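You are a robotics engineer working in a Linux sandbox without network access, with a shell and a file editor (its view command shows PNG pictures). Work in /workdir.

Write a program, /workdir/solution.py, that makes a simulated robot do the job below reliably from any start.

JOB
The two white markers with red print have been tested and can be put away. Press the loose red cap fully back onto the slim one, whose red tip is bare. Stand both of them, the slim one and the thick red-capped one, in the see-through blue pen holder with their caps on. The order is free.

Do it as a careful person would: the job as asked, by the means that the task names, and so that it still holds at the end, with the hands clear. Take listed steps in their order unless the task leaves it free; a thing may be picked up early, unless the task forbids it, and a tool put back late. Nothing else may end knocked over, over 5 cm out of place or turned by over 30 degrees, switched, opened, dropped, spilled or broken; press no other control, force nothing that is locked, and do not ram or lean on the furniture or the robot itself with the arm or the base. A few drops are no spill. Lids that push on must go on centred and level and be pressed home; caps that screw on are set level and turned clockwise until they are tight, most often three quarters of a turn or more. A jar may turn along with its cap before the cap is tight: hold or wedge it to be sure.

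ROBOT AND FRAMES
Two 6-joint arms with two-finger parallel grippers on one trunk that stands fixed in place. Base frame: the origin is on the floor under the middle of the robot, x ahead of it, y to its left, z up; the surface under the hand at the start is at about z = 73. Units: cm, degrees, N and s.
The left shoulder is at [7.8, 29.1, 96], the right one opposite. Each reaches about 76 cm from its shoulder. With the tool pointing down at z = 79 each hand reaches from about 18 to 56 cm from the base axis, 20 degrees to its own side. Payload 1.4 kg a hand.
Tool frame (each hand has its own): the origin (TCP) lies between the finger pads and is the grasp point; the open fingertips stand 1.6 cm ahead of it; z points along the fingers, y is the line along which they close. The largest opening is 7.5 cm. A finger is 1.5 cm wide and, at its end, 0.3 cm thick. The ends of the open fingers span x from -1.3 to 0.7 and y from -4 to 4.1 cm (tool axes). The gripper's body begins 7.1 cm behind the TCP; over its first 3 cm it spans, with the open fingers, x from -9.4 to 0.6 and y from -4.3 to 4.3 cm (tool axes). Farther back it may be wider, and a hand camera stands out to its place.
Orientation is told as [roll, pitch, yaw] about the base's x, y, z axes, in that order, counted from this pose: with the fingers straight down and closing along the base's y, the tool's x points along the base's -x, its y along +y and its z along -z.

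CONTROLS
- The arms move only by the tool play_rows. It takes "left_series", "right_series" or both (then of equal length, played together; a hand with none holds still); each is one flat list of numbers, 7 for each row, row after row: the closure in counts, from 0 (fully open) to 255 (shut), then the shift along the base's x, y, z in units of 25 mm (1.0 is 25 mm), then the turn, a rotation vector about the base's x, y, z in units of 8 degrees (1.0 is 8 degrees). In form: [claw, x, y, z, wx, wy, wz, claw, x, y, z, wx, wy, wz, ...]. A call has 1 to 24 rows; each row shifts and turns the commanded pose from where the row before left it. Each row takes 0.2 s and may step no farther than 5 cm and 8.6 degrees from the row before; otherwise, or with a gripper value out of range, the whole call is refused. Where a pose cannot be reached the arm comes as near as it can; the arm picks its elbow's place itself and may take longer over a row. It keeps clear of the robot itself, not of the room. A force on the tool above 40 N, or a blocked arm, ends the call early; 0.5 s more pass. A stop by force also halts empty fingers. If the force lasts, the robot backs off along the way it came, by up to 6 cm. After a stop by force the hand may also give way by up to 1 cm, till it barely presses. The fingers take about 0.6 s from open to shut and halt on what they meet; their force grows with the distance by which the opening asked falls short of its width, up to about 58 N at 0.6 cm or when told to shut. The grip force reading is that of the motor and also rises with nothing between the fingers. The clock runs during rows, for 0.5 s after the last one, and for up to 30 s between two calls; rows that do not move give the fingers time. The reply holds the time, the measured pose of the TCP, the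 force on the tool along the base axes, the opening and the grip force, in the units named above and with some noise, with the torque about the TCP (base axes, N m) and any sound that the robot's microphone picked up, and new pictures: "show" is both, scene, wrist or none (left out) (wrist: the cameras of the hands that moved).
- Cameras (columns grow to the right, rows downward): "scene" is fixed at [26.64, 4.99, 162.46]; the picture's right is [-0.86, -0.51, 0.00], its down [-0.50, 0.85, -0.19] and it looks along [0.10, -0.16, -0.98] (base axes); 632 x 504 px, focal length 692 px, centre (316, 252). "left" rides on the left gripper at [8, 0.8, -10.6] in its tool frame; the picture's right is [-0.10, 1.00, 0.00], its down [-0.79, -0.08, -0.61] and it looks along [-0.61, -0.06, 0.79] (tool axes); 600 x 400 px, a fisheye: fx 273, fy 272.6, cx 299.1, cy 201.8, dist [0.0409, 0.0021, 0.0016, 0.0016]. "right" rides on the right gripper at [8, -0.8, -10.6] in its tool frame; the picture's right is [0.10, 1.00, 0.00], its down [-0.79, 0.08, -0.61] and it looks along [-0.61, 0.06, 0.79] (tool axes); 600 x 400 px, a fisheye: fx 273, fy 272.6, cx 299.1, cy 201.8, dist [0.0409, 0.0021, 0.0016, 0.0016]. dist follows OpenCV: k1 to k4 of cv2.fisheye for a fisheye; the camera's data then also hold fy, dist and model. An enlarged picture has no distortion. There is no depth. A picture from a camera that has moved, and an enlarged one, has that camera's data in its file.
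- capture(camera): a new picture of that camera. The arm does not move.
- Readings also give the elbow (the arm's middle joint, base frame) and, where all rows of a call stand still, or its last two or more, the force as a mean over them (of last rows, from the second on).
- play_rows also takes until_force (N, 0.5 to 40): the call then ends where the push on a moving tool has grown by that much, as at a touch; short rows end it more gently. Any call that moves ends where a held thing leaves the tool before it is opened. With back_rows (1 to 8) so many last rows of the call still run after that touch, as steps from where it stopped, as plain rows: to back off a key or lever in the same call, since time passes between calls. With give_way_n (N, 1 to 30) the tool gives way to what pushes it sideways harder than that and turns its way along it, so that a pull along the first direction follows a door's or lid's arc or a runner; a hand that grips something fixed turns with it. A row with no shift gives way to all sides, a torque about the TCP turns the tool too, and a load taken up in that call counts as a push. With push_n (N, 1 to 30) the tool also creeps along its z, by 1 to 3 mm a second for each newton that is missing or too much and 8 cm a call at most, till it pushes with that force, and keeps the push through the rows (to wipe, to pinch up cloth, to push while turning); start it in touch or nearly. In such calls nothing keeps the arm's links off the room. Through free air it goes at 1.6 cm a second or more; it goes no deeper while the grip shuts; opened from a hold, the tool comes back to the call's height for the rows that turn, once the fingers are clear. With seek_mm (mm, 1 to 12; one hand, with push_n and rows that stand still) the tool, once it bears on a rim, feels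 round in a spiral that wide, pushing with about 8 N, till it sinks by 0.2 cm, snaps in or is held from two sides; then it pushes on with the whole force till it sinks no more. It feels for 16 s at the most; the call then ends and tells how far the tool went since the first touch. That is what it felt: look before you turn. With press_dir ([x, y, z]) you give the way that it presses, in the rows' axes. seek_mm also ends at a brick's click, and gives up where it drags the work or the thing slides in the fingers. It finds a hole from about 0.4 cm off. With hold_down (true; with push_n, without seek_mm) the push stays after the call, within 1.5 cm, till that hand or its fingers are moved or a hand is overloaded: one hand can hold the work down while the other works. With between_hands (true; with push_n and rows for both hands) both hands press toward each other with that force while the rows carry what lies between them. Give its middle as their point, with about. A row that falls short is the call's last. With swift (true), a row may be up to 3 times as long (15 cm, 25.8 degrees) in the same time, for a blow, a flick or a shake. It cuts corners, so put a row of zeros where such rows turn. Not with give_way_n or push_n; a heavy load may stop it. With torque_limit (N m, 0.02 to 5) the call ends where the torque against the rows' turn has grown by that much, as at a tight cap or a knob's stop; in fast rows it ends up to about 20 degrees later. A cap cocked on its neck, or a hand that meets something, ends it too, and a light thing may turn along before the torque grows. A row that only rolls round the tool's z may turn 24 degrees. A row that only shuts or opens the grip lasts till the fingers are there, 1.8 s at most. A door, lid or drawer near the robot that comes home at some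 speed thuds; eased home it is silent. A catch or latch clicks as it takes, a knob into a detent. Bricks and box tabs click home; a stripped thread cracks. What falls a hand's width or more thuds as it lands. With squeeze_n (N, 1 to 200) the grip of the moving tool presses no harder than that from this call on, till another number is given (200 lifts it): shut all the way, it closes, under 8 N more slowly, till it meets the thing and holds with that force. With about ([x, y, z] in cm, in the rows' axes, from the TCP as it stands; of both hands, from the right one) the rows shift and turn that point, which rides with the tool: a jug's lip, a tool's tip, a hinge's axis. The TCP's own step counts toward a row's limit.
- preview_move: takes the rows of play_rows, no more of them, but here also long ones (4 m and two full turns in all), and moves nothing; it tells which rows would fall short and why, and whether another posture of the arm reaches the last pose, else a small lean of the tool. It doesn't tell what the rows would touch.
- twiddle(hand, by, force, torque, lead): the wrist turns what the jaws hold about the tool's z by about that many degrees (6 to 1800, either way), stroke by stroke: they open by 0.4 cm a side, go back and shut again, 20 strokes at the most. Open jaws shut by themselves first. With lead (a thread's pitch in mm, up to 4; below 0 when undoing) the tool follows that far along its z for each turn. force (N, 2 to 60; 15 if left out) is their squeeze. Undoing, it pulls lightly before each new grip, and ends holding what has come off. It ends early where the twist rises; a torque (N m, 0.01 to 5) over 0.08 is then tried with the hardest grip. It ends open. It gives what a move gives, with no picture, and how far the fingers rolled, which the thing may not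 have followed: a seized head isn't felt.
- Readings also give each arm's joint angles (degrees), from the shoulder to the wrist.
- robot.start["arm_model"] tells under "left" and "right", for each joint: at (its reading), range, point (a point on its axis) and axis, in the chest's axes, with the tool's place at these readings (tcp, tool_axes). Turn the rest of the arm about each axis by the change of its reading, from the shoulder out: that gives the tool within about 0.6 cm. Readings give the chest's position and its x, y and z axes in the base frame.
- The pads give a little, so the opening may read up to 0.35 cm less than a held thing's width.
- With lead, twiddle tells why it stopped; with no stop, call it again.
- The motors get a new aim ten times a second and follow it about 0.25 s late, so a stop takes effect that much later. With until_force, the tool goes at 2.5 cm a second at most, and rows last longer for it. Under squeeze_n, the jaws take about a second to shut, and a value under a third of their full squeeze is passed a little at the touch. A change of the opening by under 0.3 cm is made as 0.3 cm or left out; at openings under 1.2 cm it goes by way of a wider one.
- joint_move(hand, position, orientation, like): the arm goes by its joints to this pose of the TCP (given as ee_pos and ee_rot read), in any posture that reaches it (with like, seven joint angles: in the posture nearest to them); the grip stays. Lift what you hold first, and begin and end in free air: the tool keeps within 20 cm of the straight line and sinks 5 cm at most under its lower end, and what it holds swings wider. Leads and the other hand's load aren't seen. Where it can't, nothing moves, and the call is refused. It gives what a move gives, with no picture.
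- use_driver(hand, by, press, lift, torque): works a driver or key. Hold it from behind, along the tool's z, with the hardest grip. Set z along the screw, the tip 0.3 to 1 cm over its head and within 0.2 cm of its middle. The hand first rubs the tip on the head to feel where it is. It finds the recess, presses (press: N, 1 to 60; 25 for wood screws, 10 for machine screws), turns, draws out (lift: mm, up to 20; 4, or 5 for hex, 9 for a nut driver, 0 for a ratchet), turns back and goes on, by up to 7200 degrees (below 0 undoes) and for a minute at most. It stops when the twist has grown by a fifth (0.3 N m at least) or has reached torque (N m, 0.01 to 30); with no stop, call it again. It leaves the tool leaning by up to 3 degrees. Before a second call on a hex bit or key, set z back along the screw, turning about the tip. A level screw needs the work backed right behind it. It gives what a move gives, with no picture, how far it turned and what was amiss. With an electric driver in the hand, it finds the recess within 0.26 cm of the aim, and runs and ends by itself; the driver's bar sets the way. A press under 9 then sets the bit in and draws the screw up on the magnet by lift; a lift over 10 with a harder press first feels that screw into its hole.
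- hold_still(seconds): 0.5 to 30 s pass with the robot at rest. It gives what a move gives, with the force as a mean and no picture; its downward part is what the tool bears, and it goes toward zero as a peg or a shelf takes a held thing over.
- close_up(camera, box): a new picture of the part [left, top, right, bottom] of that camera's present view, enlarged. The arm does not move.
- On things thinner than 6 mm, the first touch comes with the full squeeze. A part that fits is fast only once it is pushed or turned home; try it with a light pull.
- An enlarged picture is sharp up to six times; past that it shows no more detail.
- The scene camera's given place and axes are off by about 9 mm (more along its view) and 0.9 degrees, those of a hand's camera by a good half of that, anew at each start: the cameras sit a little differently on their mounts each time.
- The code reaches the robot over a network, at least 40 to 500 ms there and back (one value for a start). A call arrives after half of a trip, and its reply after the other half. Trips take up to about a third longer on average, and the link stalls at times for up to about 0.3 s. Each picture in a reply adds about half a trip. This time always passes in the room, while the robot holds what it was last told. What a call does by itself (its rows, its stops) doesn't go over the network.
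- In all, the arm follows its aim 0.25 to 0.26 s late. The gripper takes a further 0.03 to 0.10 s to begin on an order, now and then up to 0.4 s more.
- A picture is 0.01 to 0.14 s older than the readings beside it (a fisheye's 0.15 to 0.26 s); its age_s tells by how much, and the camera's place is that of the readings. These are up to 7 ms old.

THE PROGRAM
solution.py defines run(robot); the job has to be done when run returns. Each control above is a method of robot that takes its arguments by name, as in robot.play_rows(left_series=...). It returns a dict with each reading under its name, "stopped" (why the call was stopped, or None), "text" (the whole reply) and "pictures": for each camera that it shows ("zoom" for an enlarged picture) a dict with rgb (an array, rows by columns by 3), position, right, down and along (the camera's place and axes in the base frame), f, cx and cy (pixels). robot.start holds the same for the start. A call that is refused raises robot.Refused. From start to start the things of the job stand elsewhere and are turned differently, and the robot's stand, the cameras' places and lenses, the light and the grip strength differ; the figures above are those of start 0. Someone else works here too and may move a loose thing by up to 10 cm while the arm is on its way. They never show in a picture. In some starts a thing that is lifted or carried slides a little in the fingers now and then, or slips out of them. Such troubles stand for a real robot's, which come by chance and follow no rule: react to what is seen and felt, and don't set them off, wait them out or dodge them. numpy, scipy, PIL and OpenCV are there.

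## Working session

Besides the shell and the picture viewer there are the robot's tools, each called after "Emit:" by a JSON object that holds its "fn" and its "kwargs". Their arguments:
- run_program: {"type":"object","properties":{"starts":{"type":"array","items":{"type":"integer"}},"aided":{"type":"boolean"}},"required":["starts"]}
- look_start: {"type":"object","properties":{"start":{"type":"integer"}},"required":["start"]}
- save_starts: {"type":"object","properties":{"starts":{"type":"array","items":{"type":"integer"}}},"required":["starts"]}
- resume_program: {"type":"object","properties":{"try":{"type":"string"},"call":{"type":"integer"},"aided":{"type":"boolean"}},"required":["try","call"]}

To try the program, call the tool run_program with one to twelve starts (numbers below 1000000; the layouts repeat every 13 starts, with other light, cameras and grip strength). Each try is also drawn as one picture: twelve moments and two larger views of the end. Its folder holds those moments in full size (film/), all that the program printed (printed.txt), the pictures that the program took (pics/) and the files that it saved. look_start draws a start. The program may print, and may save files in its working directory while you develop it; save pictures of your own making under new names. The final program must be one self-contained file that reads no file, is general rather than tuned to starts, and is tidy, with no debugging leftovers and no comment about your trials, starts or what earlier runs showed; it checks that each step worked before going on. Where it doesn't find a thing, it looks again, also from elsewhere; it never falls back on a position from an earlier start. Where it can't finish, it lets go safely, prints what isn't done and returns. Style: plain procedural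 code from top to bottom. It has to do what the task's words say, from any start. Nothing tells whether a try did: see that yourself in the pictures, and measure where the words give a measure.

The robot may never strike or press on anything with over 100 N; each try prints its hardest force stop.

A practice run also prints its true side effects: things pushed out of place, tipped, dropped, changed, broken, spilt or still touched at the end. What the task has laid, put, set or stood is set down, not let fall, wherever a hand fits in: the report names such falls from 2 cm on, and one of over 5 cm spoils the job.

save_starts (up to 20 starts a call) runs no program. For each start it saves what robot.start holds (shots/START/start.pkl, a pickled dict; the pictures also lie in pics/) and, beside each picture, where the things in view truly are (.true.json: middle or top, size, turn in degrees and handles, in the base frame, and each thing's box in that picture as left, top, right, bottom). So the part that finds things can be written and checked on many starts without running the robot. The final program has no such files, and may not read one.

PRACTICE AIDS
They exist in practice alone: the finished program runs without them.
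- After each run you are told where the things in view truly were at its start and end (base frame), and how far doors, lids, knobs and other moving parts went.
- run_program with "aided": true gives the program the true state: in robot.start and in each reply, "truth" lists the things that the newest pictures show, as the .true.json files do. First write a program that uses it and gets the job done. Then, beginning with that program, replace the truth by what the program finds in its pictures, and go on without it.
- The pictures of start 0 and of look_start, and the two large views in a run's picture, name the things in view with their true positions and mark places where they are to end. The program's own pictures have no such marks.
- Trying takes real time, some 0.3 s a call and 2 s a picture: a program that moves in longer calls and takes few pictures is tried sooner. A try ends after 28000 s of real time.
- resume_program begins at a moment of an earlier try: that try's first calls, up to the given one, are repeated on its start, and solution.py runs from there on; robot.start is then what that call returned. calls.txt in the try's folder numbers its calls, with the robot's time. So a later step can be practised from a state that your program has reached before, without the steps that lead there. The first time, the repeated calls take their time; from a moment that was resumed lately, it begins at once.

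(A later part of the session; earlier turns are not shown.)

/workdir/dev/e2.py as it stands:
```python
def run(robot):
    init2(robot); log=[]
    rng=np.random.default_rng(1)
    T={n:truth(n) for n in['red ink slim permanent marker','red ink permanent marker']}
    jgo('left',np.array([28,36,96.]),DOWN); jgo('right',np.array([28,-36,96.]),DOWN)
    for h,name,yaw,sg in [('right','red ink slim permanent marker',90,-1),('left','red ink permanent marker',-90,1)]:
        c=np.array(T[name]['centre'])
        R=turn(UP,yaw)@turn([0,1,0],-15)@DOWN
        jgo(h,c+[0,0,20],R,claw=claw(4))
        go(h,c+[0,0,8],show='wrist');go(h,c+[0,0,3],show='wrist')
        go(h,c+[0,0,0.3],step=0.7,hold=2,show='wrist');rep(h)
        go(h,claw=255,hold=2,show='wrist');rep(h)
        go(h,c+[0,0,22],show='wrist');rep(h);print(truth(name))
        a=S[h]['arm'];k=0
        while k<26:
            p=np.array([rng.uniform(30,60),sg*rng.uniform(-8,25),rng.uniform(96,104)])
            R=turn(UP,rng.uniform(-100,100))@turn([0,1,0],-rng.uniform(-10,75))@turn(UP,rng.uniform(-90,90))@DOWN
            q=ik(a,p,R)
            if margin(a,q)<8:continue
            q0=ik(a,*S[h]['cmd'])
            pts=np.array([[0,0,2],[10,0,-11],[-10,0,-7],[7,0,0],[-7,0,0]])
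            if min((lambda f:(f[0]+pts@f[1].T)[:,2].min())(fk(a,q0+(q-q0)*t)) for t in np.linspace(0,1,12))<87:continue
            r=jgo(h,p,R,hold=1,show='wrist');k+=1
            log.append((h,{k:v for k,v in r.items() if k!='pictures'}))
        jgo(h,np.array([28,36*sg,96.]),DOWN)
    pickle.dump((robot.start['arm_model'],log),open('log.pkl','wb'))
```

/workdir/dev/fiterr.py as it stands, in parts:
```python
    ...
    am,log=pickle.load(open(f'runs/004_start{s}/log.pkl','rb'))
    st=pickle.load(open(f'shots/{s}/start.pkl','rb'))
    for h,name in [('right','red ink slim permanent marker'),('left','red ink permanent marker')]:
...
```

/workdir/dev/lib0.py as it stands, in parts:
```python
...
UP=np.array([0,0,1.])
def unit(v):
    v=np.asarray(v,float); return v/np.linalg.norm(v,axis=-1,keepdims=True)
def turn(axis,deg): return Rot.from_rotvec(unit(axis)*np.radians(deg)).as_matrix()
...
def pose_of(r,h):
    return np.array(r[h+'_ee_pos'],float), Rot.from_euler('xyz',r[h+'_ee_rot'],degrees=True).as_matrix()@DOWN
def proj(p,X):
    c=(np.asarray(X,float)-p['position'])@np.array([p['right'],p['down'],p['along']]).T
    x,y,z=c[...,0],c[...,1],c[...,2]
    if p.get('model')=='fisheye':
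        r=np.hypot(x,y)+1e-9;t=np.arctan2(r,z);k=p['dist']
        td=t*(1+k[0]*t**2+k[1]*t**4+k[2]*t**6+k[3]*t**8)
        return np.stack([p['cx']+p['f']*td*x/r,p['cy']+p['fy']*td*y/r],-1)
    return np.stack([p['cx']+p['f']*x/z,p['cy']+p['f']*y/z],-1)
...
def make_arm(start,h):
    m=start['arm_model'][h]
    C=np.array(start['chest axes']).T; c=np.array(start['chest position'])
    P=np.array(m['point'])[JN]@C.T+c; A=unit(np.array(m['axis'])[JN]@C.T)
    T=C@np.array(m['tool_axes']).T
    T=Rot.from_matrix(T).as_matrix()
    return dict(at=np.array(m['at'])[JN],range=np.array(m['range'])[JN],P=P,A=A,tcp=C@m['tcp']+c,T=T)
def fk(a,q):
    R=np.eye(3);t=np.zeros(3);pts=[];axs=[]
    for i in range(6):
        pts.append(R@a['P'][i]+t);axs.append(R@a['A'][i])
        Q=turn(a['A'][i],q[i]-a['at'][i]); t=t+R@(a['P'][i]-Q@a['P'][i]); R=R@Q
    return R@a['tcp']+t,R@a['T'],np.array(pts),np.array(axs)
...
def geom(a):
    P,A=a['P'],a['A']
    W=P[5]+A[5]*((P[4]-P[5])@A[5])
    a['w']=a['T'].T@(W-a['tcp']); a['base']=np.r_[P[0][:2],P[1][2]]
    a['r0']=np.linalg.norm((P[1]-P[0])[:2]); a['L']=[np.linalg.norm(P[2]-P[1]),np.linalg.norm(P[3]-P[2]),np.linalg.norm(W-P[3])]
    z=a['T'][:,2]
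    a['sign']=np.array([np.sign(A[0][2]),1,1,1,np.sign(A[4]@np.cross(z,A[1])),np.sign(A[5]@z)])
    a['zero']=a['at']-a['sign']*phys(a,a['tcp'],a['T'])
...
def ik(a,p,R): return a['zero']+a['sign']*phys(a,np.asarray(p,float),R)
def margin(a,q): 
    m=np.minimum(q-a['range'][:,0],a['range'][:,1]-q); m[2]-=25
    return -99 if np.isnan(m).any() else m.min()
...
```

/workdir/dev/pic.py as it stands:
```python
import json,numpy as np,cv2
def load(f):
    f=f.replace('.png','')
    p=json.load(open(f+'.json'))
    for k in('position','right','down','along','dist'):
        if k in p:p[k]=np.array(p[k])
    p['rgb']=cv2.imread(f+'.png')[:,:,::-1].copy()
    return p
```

View /workdir/dev/a.png

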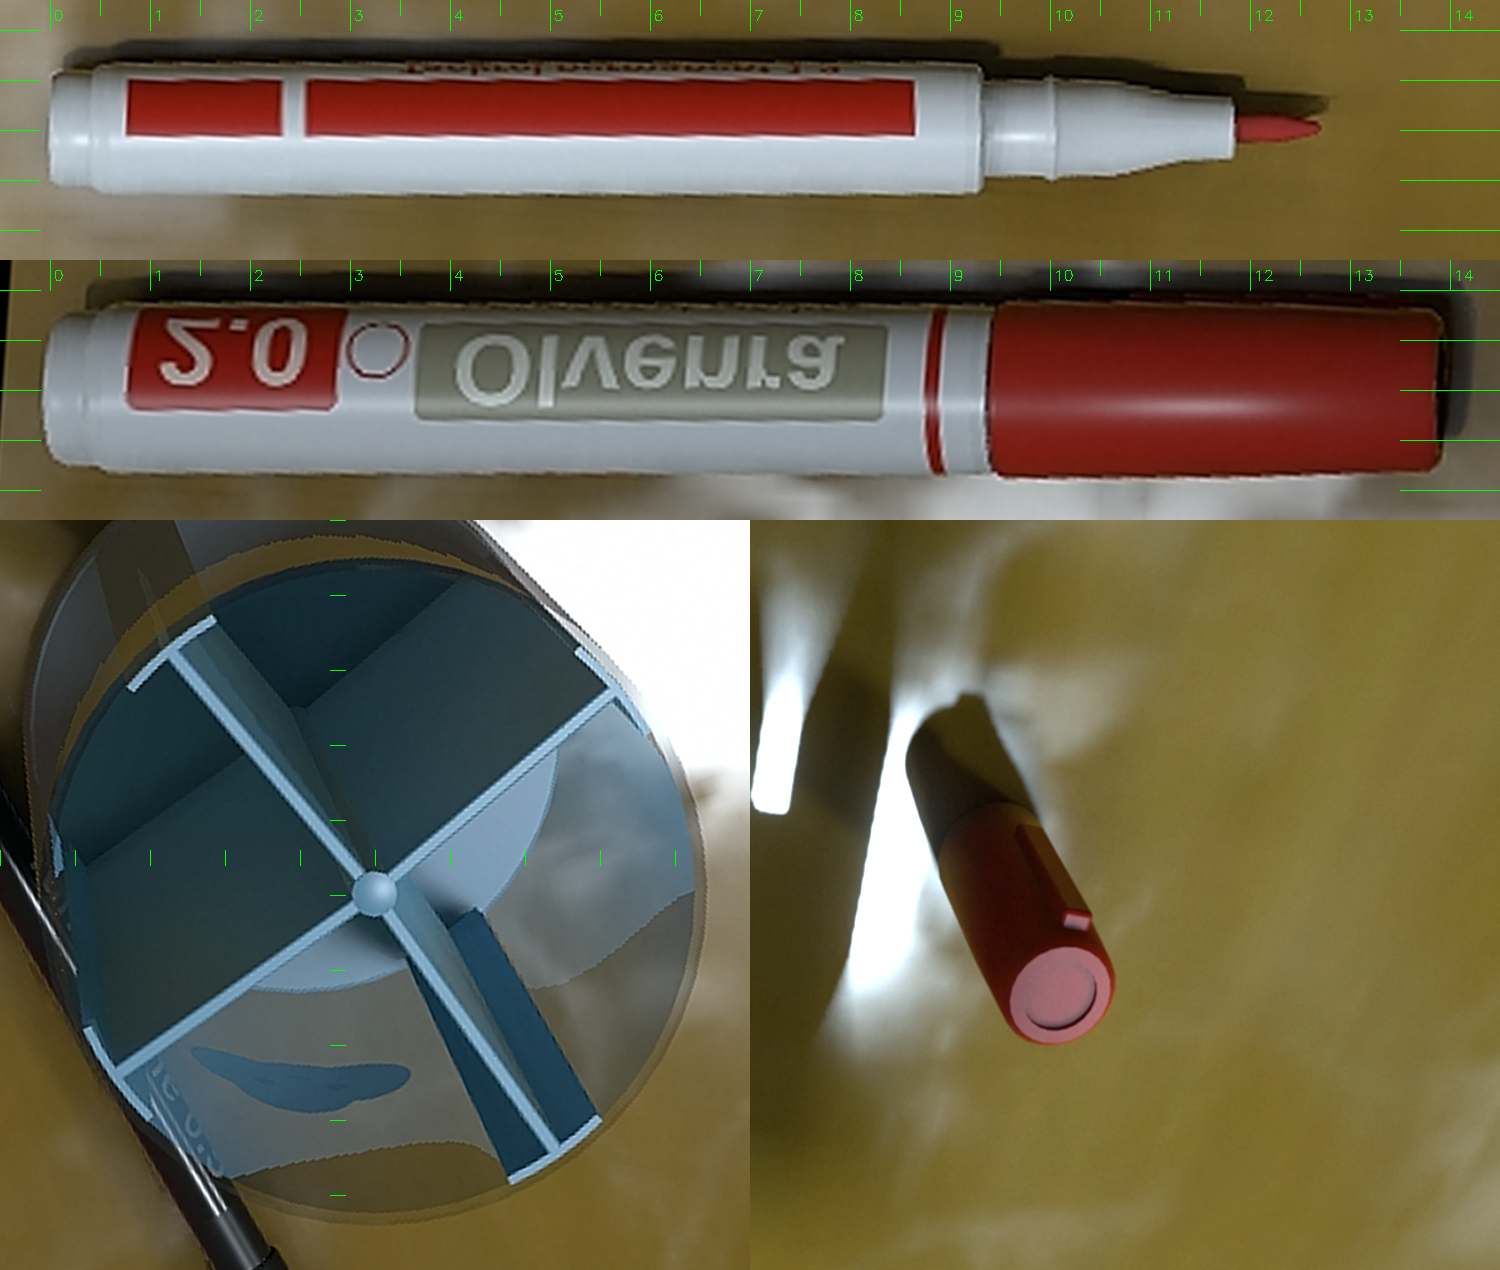

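```bash
cd /workdir; cat > dev/cappose.py <<'E'
import sys;sys.path.insert(0,'dev')
from lib0 import *
st=pickle.load(open('shots/3/start.pkl','rb'))
A={}
for h in('left','right'):A[h]=make_arm(st,h);geom(A[h])
K=np.array([80,80,80,10,10,10.])
def comp(a,q,pt):
    _,_,pts,axs=fk(a,q);J=np.cross(axs,(pt-pts)/100).T
    return J@np.diag(1/K)@J.T*100,J
def frame(u,roll):
    v=unit(UP-u*(u@UP));return turn(u,roll)@v
al,be=np.radians(20),np.radians(20)
out=[]
for x in(24,28,32,36):
 for y in(-10,-4,2):
  for z in (88,):
   J=np.array([x,y,z],float)
   for az in range(70,171,10):
    for el in(0,15,30,45):
     u=np.array([np.cos(np.radians(az))*np.cos(np.radians(el)),np.sin(np.radians(az))*np.cos(np.radians(el)),np.sin(np.radians(el))])
     for rho in range(-120,121,15):
      v=frame(u,rho)
      X=u*np.cos(al)-v*np.sin(al);Z=-v*np.cos(al)-u*np.sin(al)
      R=np.c_[X,np.cross(Z,X),Z];p=J-u*2-Z*1.2
      q=ik(A['right'],p,R);m=margin(A['right'],q)
      if m<15:continue
      C,Jr=comp(A['right'],q,J)
      for d in(-90,90):
       w=frame(u,rho+d)
       X=w*np.cos(be)-u*np.sin(be);Z=-u*np.cos(be)-w*np.sin(be)
       RL=np.c_[X,np.cross(Z,X),Z];pl=J+u*3.5
       ql=ik(A['left'],pl,RL);ml=margin(A['left'],ql)
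       if ml<15:continue
       cr=p+R@[8,0,-10.6];cl=pl+RL@[8,0,-10.6]
       dr=-unit(J+u*2-cr)[2];dl=-unit(J-cl)[2]
       if min(dr,dl)<0.3:continue
       out.append((u@C@u,x,y,z,az,el,rho,d,m,ml,dr,dl,np.linalg.norm(C@u),*(Jr.T@u)[3:5]))
out=np.array(sorted(out));print(len(out));print(out[:15]);print(out[np.argsort(-np.minimum(out[:,8],out[:,9]))[:15]])
E
python3 dev/cappose.py
```

```text
201
[[  0.4   32.   -10.    88.   170.    45.   -60.    90.    18.34  21.3    0.74   0.93   0.41   0.09  -0.16]
 [  0.41  36.   -10.    88.   170.    45.   -60.    90.    29.11  16.16   0.74   0.93   0.42   0.1   -0.15]
 [  0.42  24.   -10.    88.   120.    45.     0.   -90.    20.59  16.21   1.     0.49   0.42   0.05  -0.18]
 [  0.42  24.   -10.    88.    80.    45.    45.   -90.    15.92  20.63   0.85   0.85   0.42   0.03  -0.18]
 [  0.42  24.   -10.    88.    90.    45.    30.   -90.    24.94  20.59   0.93   0.75   0.42   0.02  -0.18]
 [  0.42  24.   -10.    88.   100.    45.    15.   -90.    22.56  16.12   0.98   0.62   0.43   0.01  -0.18]
 [  0.42  24.   -10.    88.   100.    45.    15.    90.    22.56  17.15   0.98   0.36   0.43   0.01  -0.18]
 [  0.43  24.   -10.    88.    70.    45.    45.   -90.    22.58  31.99   0.85   0.85   0.43   0.    -0.18]
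 [  0.43  24.   -10.    88.   140.    45.   -15.    90.    18.47  18.32   0.98   0.62   0.43   0.09  -0.17]
 [  0.43  28.   -10.    88.   170.    45.   -45.    90.    22.84  39.16   0.85   0.85   0.43   0.13  -0.14]
 [  0.43  32.    -4.    88.   170.    45.   -60.    90.    17.13  18.07   0.74   0.93   0.43   0.05  -0.18]
 [  0.43  32.   -10.    88.   160.    45.   -45.    90.    23.43  22.61   0.85   0.85   0.44   0.11  -0.16]
 [  0.43  28.   -10.    88.   130.    45.   -15.   -90.    20.91  19.64   0.98   0.36   0.43   0.06  -0.18]
 [  0.43  28.   -10.    88.   130.    45.   -15.    90.    20.91  20.07   0.98   0.62   0.43   0.06  -0.18]
 [  0.44  28.    -4.    88.   170.    45.   -45.    90.    23.7   26.62   0.85   0.85   0.44   0.09  -0.16]]
[[  0.49  28.   -10.    88.   170.    45.   -30.    90.    36.5   38.78   0.93   0.75   0.49   0.17  -0.12]
 [  0.48  32.   -10.    88.   160.    45.   -30.    90.    39.12  34.96   0.93   0.75   0.48   0.14  -0.14]
 [  0.44  32.   -10.    88.   170.    45.   -45.    90.    33.67  33.71   0.85   0.85   0.44   0.14  -0.13]
 [  0.5   32.   -10.    88.   170.    45.   -30.    90.    32.95  41.09   0.93   0.75   0.51   0.17  -0.11]
 [  0.55  36.   -10.    88.   170.    30.   -30.    90.    42.9   32.16   0.89   0.66   0.56   0.18  -0.12]
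 [  0.5   36.   -10.    88.   160.    45.   -30.    90.    36.65  31.05   0.93   0.75   0.5    0.15  -0.13]
 [  0.51  36.    -4.    88.   170.    45.   -30.    90.    30.55  29.92   0.93   0.75   0.52   0.15  -0.13]
 [  0.54  32.   -10.    88.   170.    30.   -30.    90.    36.73  29.78   0.89   0.66   0.55   0.17  -0.12]
 [  0.52  24.   -10.    88.   170.    45.   -15.    90.    29.55  35.21   0.98   0.62   0.53   0.18  -0.12]
 [  0.51  28.   -10.    88.   160.    45.   -15.    90.    30.59  29.37   0.98   0.62   0.52   0.16  -0.13]
 [  0.45  32.    -4.    88.   170.    45.   -45.    90.    34.45  29.11   0.85   0.85   0.46   0.1   -0.16]
 [  0.45  36.   -10.    88.   170.    45.   -45.    90.    43.37  28.76   0.85   0.85   0.46   0.14  -0.13]
 [  0.49  36.   -10.    88.   110.    45.     0.   -90.    35.71  28.45   1.     0.49   0.49   0.03  -0.18]
 [  0.46  28.   -10.    88.   160.    45.   -30.    90.    28.25  32.14   0.93   0.75   0.47   0.14  -0.14]
 [  0.6   36.   -10.    88.   170.    30.   -15.    90.    28.12  29.61   0.96   0.51   0.61   0.2   -0.11]]
```

```bash
cd /workdir; cat > dev/cappose2.py <<'E'
import sys;sys.path.insert(0,'dev')
from lib0 import *
st=pickle.load(open('shots/3/start.pkl','rb'))
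A={}
for h in('left','right'):A[h]=make_arm(st,h);geom(A[h])
def dirn(a):return np.array([np.cos(np.radians(a)),np.sin(np.radians(a)),0])
u=UP
for ald in(20,28):
 al=np.radians(ald);out=[]
 for x in(24,28,32,36,40):
  for y in(-20,-15,-10,-5,0,5):
   J=np.array([x,y,82.3],float);best=[]
   for az in range(60,171,5):
      v=-dirn(az)
      X=u*np.cos(al)-v*np.sin(al);Z=-v*np.cos(al)-u*np.sin(al)
      R=np.c_[X,np.cross(Z,X),Z];p=J-u*1.7-Z*1.2
      q=ik(A['right'],p,R);m=margin(A['right'],q)
      for d in(-110,-90,-70,70,90,110):
       be=np.radians(20)
       w=-dirn(az+d)
       X=w*np.cos(be)-u*np.sin(be);Z=-u*np.cos(be)-w*np.sin(be)
       RL=np.c_[X,np.cross(Z,X),Z];pl=J+u*3.5
       ql=ik(A['left'],pl,RL);ml=min(margin(A['left'],ql),margin(A['left'],ik(A['left'],pl+u*7,RL)))
       best.append((min(m,ml),x,y,az,d,m,ml,*q,*ql))
   out.append(max(best))
 print(ald);print(np.array(sorted(out)[::-1][:14]).round().astype(int))
E
python3 dev/cappose2.py
```

```text
20
[[  26   24   -5  130  110   26   30   20   58  106   58   28   44   61   26   99   44   73  -58]
 [  24   24  -10  125  110   28   24   10   57  112   60   32   36   64   36   84   50   73  -59]
 [  23   24    0  135  110   23   33   29   61   97   59   25   50   57   18  112   40   73  -56]
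 [  23   28   -5  125  110   25   23   17   60  100   60   27   47   56   32   91   50   71  -68]
 [  23   28    0  130  110   23   28   25   63   91   61   25   53   52   23  104   45   71  -67]
 [  22   24    5  140  110   22   28   36   66   84   64   24   54   52    9  122   37   73  -57]
 [  22   32   -5  120 -110   23   22   15   62   94   60   25   51   55   36   84   51  108   64]
 [  22   28    5  135  110   22   30   32   68   78   65   24   57   46   16  114   43   71  -68]
 [  21   32    0  125 -110   21   26   22   65   85   61   23   57   51   28   97   47  108   65]
 [  21   36   -5  115 -110   21   22   13   64   89   58   23   57   51   41   77   51  106   54]
 [  21   32    5  130  110   21   24   29   70   72   65   23   61   41   22  105   49   70  -78]
 [  20   36    0  120 -110   20   27   20   67   79   59   22   63   47   33   90   46  107   55]
 [  20   28  -10  105 -110   20   22    5   49  126   30   22   63   63   40   78   51  107   56]
 [  20   36    5  125  -90   20   23   26   73   65   64   22   66   42   28   96   51  109   76]]
28
[[  31   24   -5  135  110   31   31   22   53  106   57   36   48   61   26  100   42   74  -52]
 [  30   24    0  135  110   30   33   30   53  103   50   32   60   57   18  112   40   73  -56]
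 [  28   28    5  135  110   28   30   33   61   84   56   30   66   46   16  114   43   71  -68]
 [  28   28    0  130  110   29   28   26   56   97   52   31   62   52   23  104   45   71  -67]
 [  28   32    5  130 -110   28   29   30   64   78   57   30   69   46   21  107   43  108   65]
 [  28   24    5  140  110   29   28   37   59   90   55   31   63   52    9  122   37   73  -57]
 [  27   36    0  120 -110   27   27   21   60   85   52   29   70   47   33   90   46  107   55]
 [  27   36    5  125 -110   27   31   27   66   72   57   29   73   42   26  101   43  107   55]
 [  27   32    0  120 -110   27   28   23   54  100   40   29   75   51   27   98   45  107   60]
 [  26   40    5  120 -110   26   31   25   70   65   56   28   78   38   31   92   43  105   46]
 [  26   40    0  115 -110   27   26   18   63   79   50   29   76   43   38   81   47  105   46]
 [  26   32   -5  110 -110   27   26   14   47  115   28   29   78   55   35   86   47  106   53]
 [  26   36   -5  105 -110   26   26   13   49  111   25   28   85   51   39   79   48  104   44]
 [  26   24  -10  130  110   31   26   12   51  113   57   39   42   64   36   85   48   74  -54]]
```

```bash
cd /workdir; cat > dev/maps.py <<'E'
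import sys;sys.path.insert(0,'dev')
from lib0 import *
from pic import load
def ramp(v,a,b):return np.clip((v-a)/(b-a),0,1)
def maps(rgb):
    im=cv2.GaussianBlur(rgb.astype(np.float32),(0,0),0.6)
    r,g,b=im[...,0],im[...,1],im[...,2]
    rho=(r-g-0.6*np.maximum(g-b,0)-1.8*np.maximum(b-g,0))/(r+12)
    red=ramp(rho,0.12,0.34)
    wood=(b<0.55*g)&(r>g*0.95)&(r<1.8*g)&(r>25)
    lev=np.median(r[wood]) if wood.mean()>0.03 else 100
    pale=ramp(np.minimum(b,r*1.15)/(np.maximum(r,b/1.15)+5),0.45,0.75)*ramp(g/lev,0.35,0.7)*ramp(im.min(2),253,245)
    blue=ramp((b-r)/(b+15),0.08,0.22)*ramp((g-r)/(b+15),0.03,0.12)
    return np.dstack([red,pale,blue]),lev
if __name__=='__main__':
    out=[]
    for f in sys.argv[1:]:
        p=load(f);m,lev=maps(p['rgb']);print(f,lev)
        out.append(np.vstack([cv2.resize(p['rgb'],(480,360),interpolation=cv2.INTER_AREA),cv2.resize((m*255).astype(np.uint8),(480,360),interpolation=cv2.INTER_AREA)]))
    out=[np.hstack(out[i:i+4]) for i in range(0,len(out),4)]
    cv2.imwrite('dev/a.png',np.vstack(out)[:,:,::-1])
E
ls runs/004_start11/pics | head -30 | tr '\n' ' '; python3 dev/maps.py shots/3/pics/000_scene.png shots/4/pics/000_scene.png shots/12/pics/000_scene.png shots/7/pics/000_scene.png $(ls runs/004_start11/pics/*right.png | sed -n '2p;4p') $(ls runs/004_start3/pics/*left.png | sed -n '2p;3p')
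```

```text
000_left.json 000_left.png 000_right.json 000_right.png 000_scene.json 000_scene.png 005_right.json 005_right.png 006_right.json 006_right.png 007_right.json 007_right.png 008_right.json 008_right.png 010_right.json 010_right.png 011_right.json 011_right.png 012_right.json 012_right.png 014_right.json 014_right.png 015_right.json 015_right.png 017_right.json 017_right.png 018_right.json 018_right.png 020_right.json 020_right.png shots/3/pics/000_scene.png 95.46277
shots/4/pics/000_scene.png 77.778305
shots/12/pics/000_scene.png 77.224464
shots/7/pics/000_scene.png 96.210014
runs/004_start11/pics/005_right.png 85.293274
runs/004_start11/pics/007_right.png 72.08853
runs/004_start3/pics/056_left.png 89.30014
runs/004_start3/pics/057_left.png 95.15665
```

View /workdir/dev/a.png

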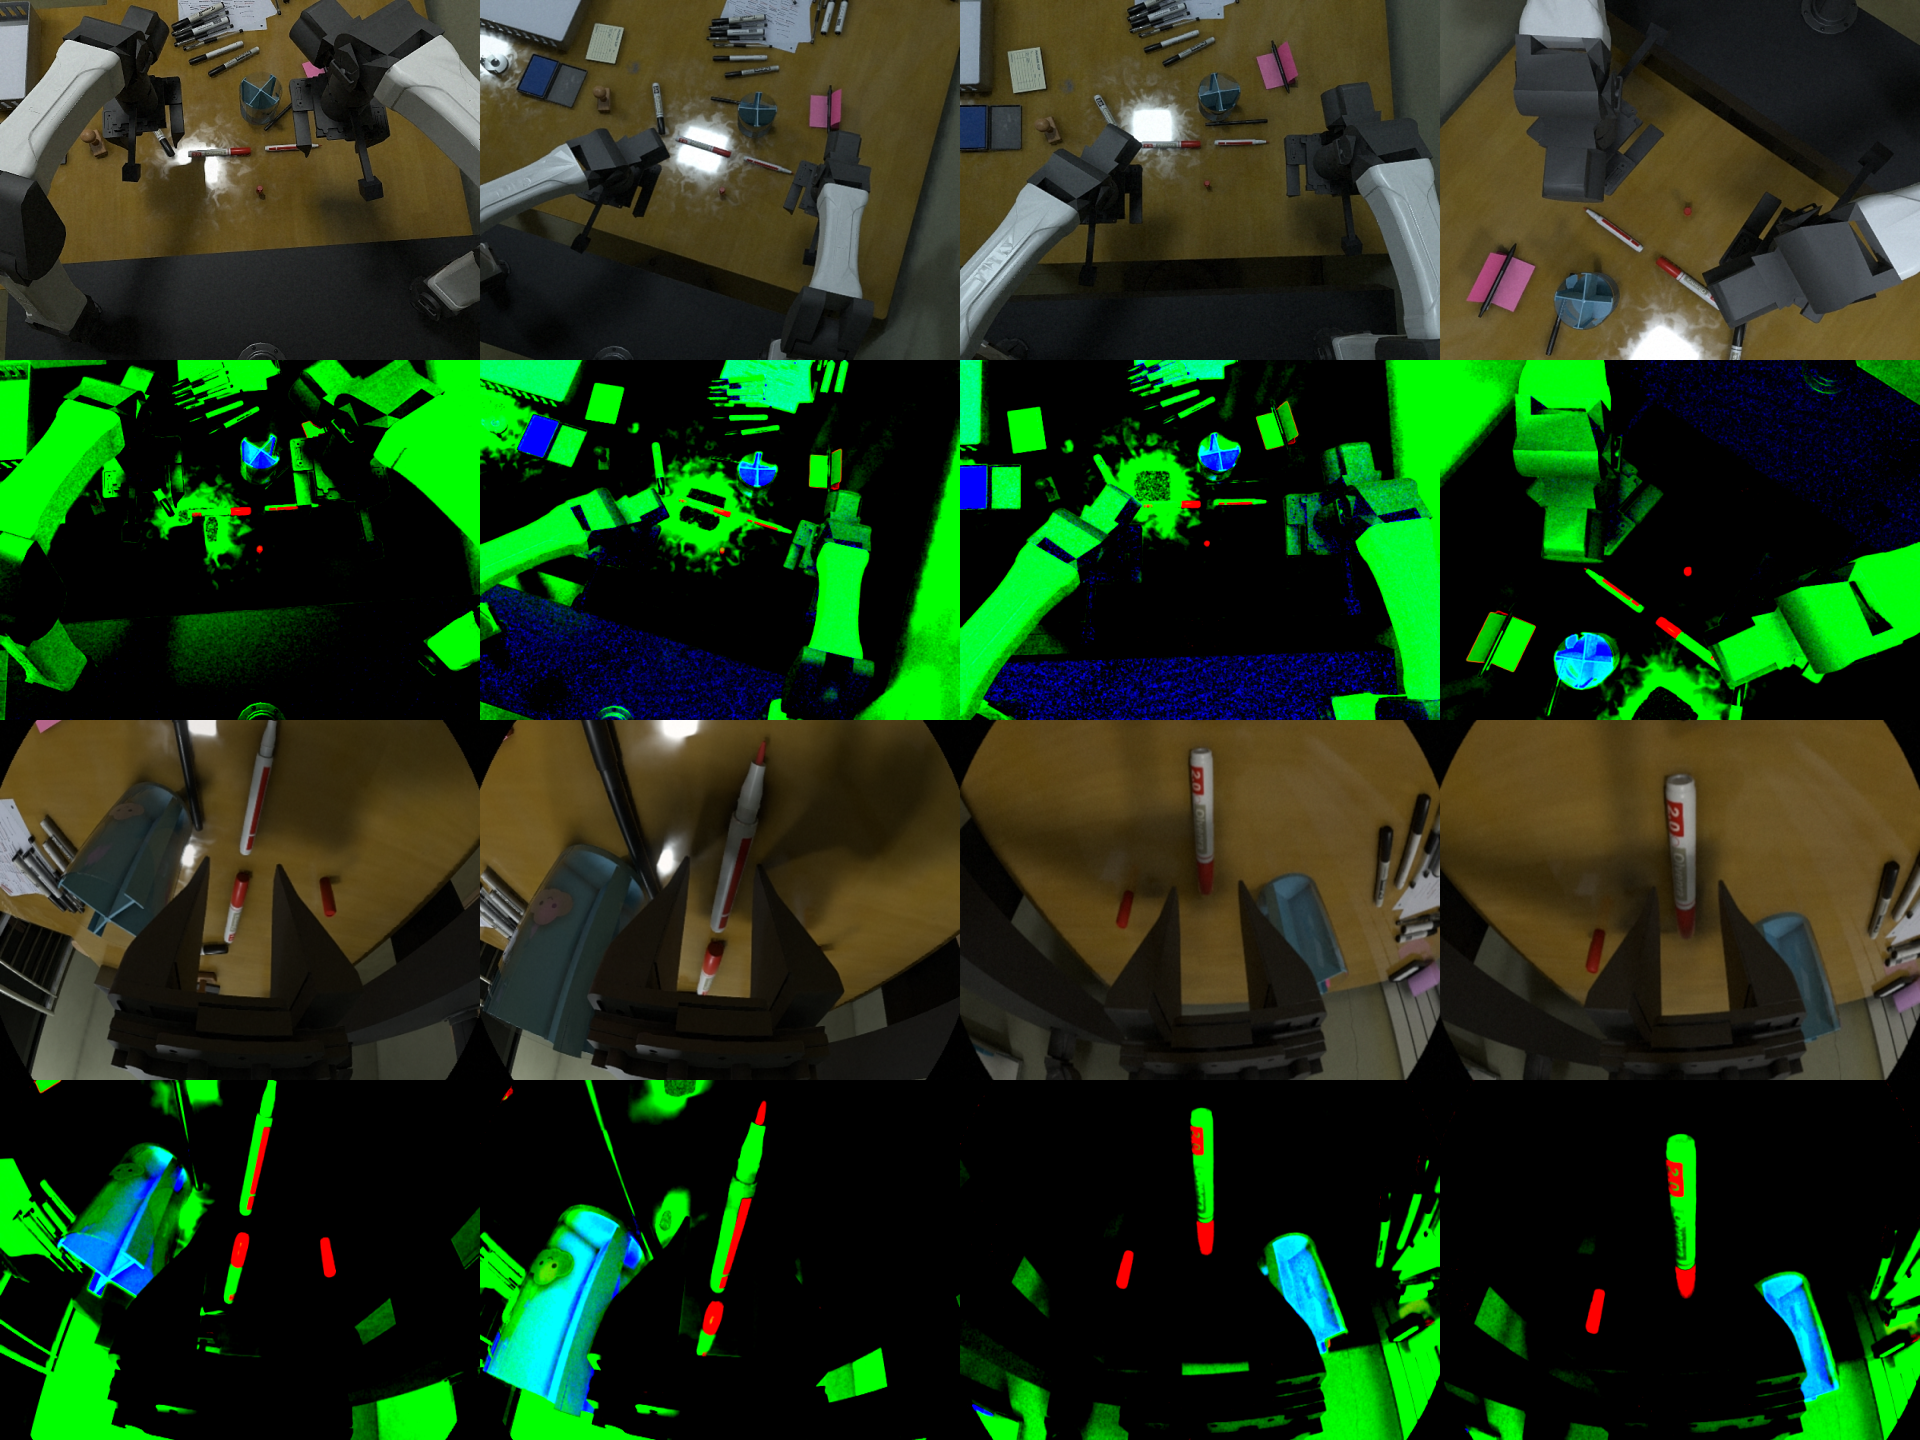

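```bash
cd /workdir; cat > dev/fing.py <<'E'
import sys,os;sys.path.insert(0,'dev')
from lib0 import *
ss=[s for s in range(13) if os.path.exists(f'shots/{s}/start.pkl')]
def ramp(v,a,b):return np.clip((v-a)/(b-a),0,1)
rows=[]
for h in('left','right'):
  acc=[0,0,0,0];raw=[]
  for s in ss:
    st=pickle.load(open(f'shots/{s}/start.pkl','rb'));p=st['pictures'][h];P,R=pose_of(st,h)
    im=p['rgb'].astype(np.float32);d=ramp(im[...,0]/np.median(im[:120,150:450,0]),0.65,0.4)
    a,b=np.meshgrid(np.arange(0,400)/40,2.5-np.arange(400)/40)
    for i,X in enumerate([np.dstack([0*a+0.7,a-2,b]),np.dstack([0*a+0.7,2-a,b]),np.dstack([2-a*1.2,0*a+3.75,b]),np.dstack([2-a*1.2,0*a-3.75,b])]):
        m=proj(p,P+X@R.T).astype(np.float32);acc[i]=acc[i]+cv2.remap(d,m[...,0],m[...,1],1)/len(ss)
  o=[]
  for i,x in enumerate(acc):
    x=cv2.cvtColor((x*255).astype(np.uint8),cv2.COLOR_GRAY2BGR);x[abs(x[...,0].astype(int)-128)<14]=(0,0,255)
    for k in range(-7,3):cv2.line(x,(0,int((2.5-k)*40)),(400,int((2.5-k)*40)),(0,120,0));cv2.putText(x,str(k),(2,int((2.5-k)*40)),0,.4,(0,255,0))
    for k in (range(-2,8) if i<2 else range(-9,3)):
        c=int((k+2)*40) if i<2 else int((2-k)*40/1.2);cv2.line(x,(c,0),(c,400),(0,120,0));cv2.putText(x,str(k),(c,10),0,.4,(0,255,0))
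    o.append(x)
  rows.append(np.hstack(o))
cv2.imwrite('dev/a.png',np.vstack(rows))
E
python3 dev/fing.py
```

```text
(no output)
```

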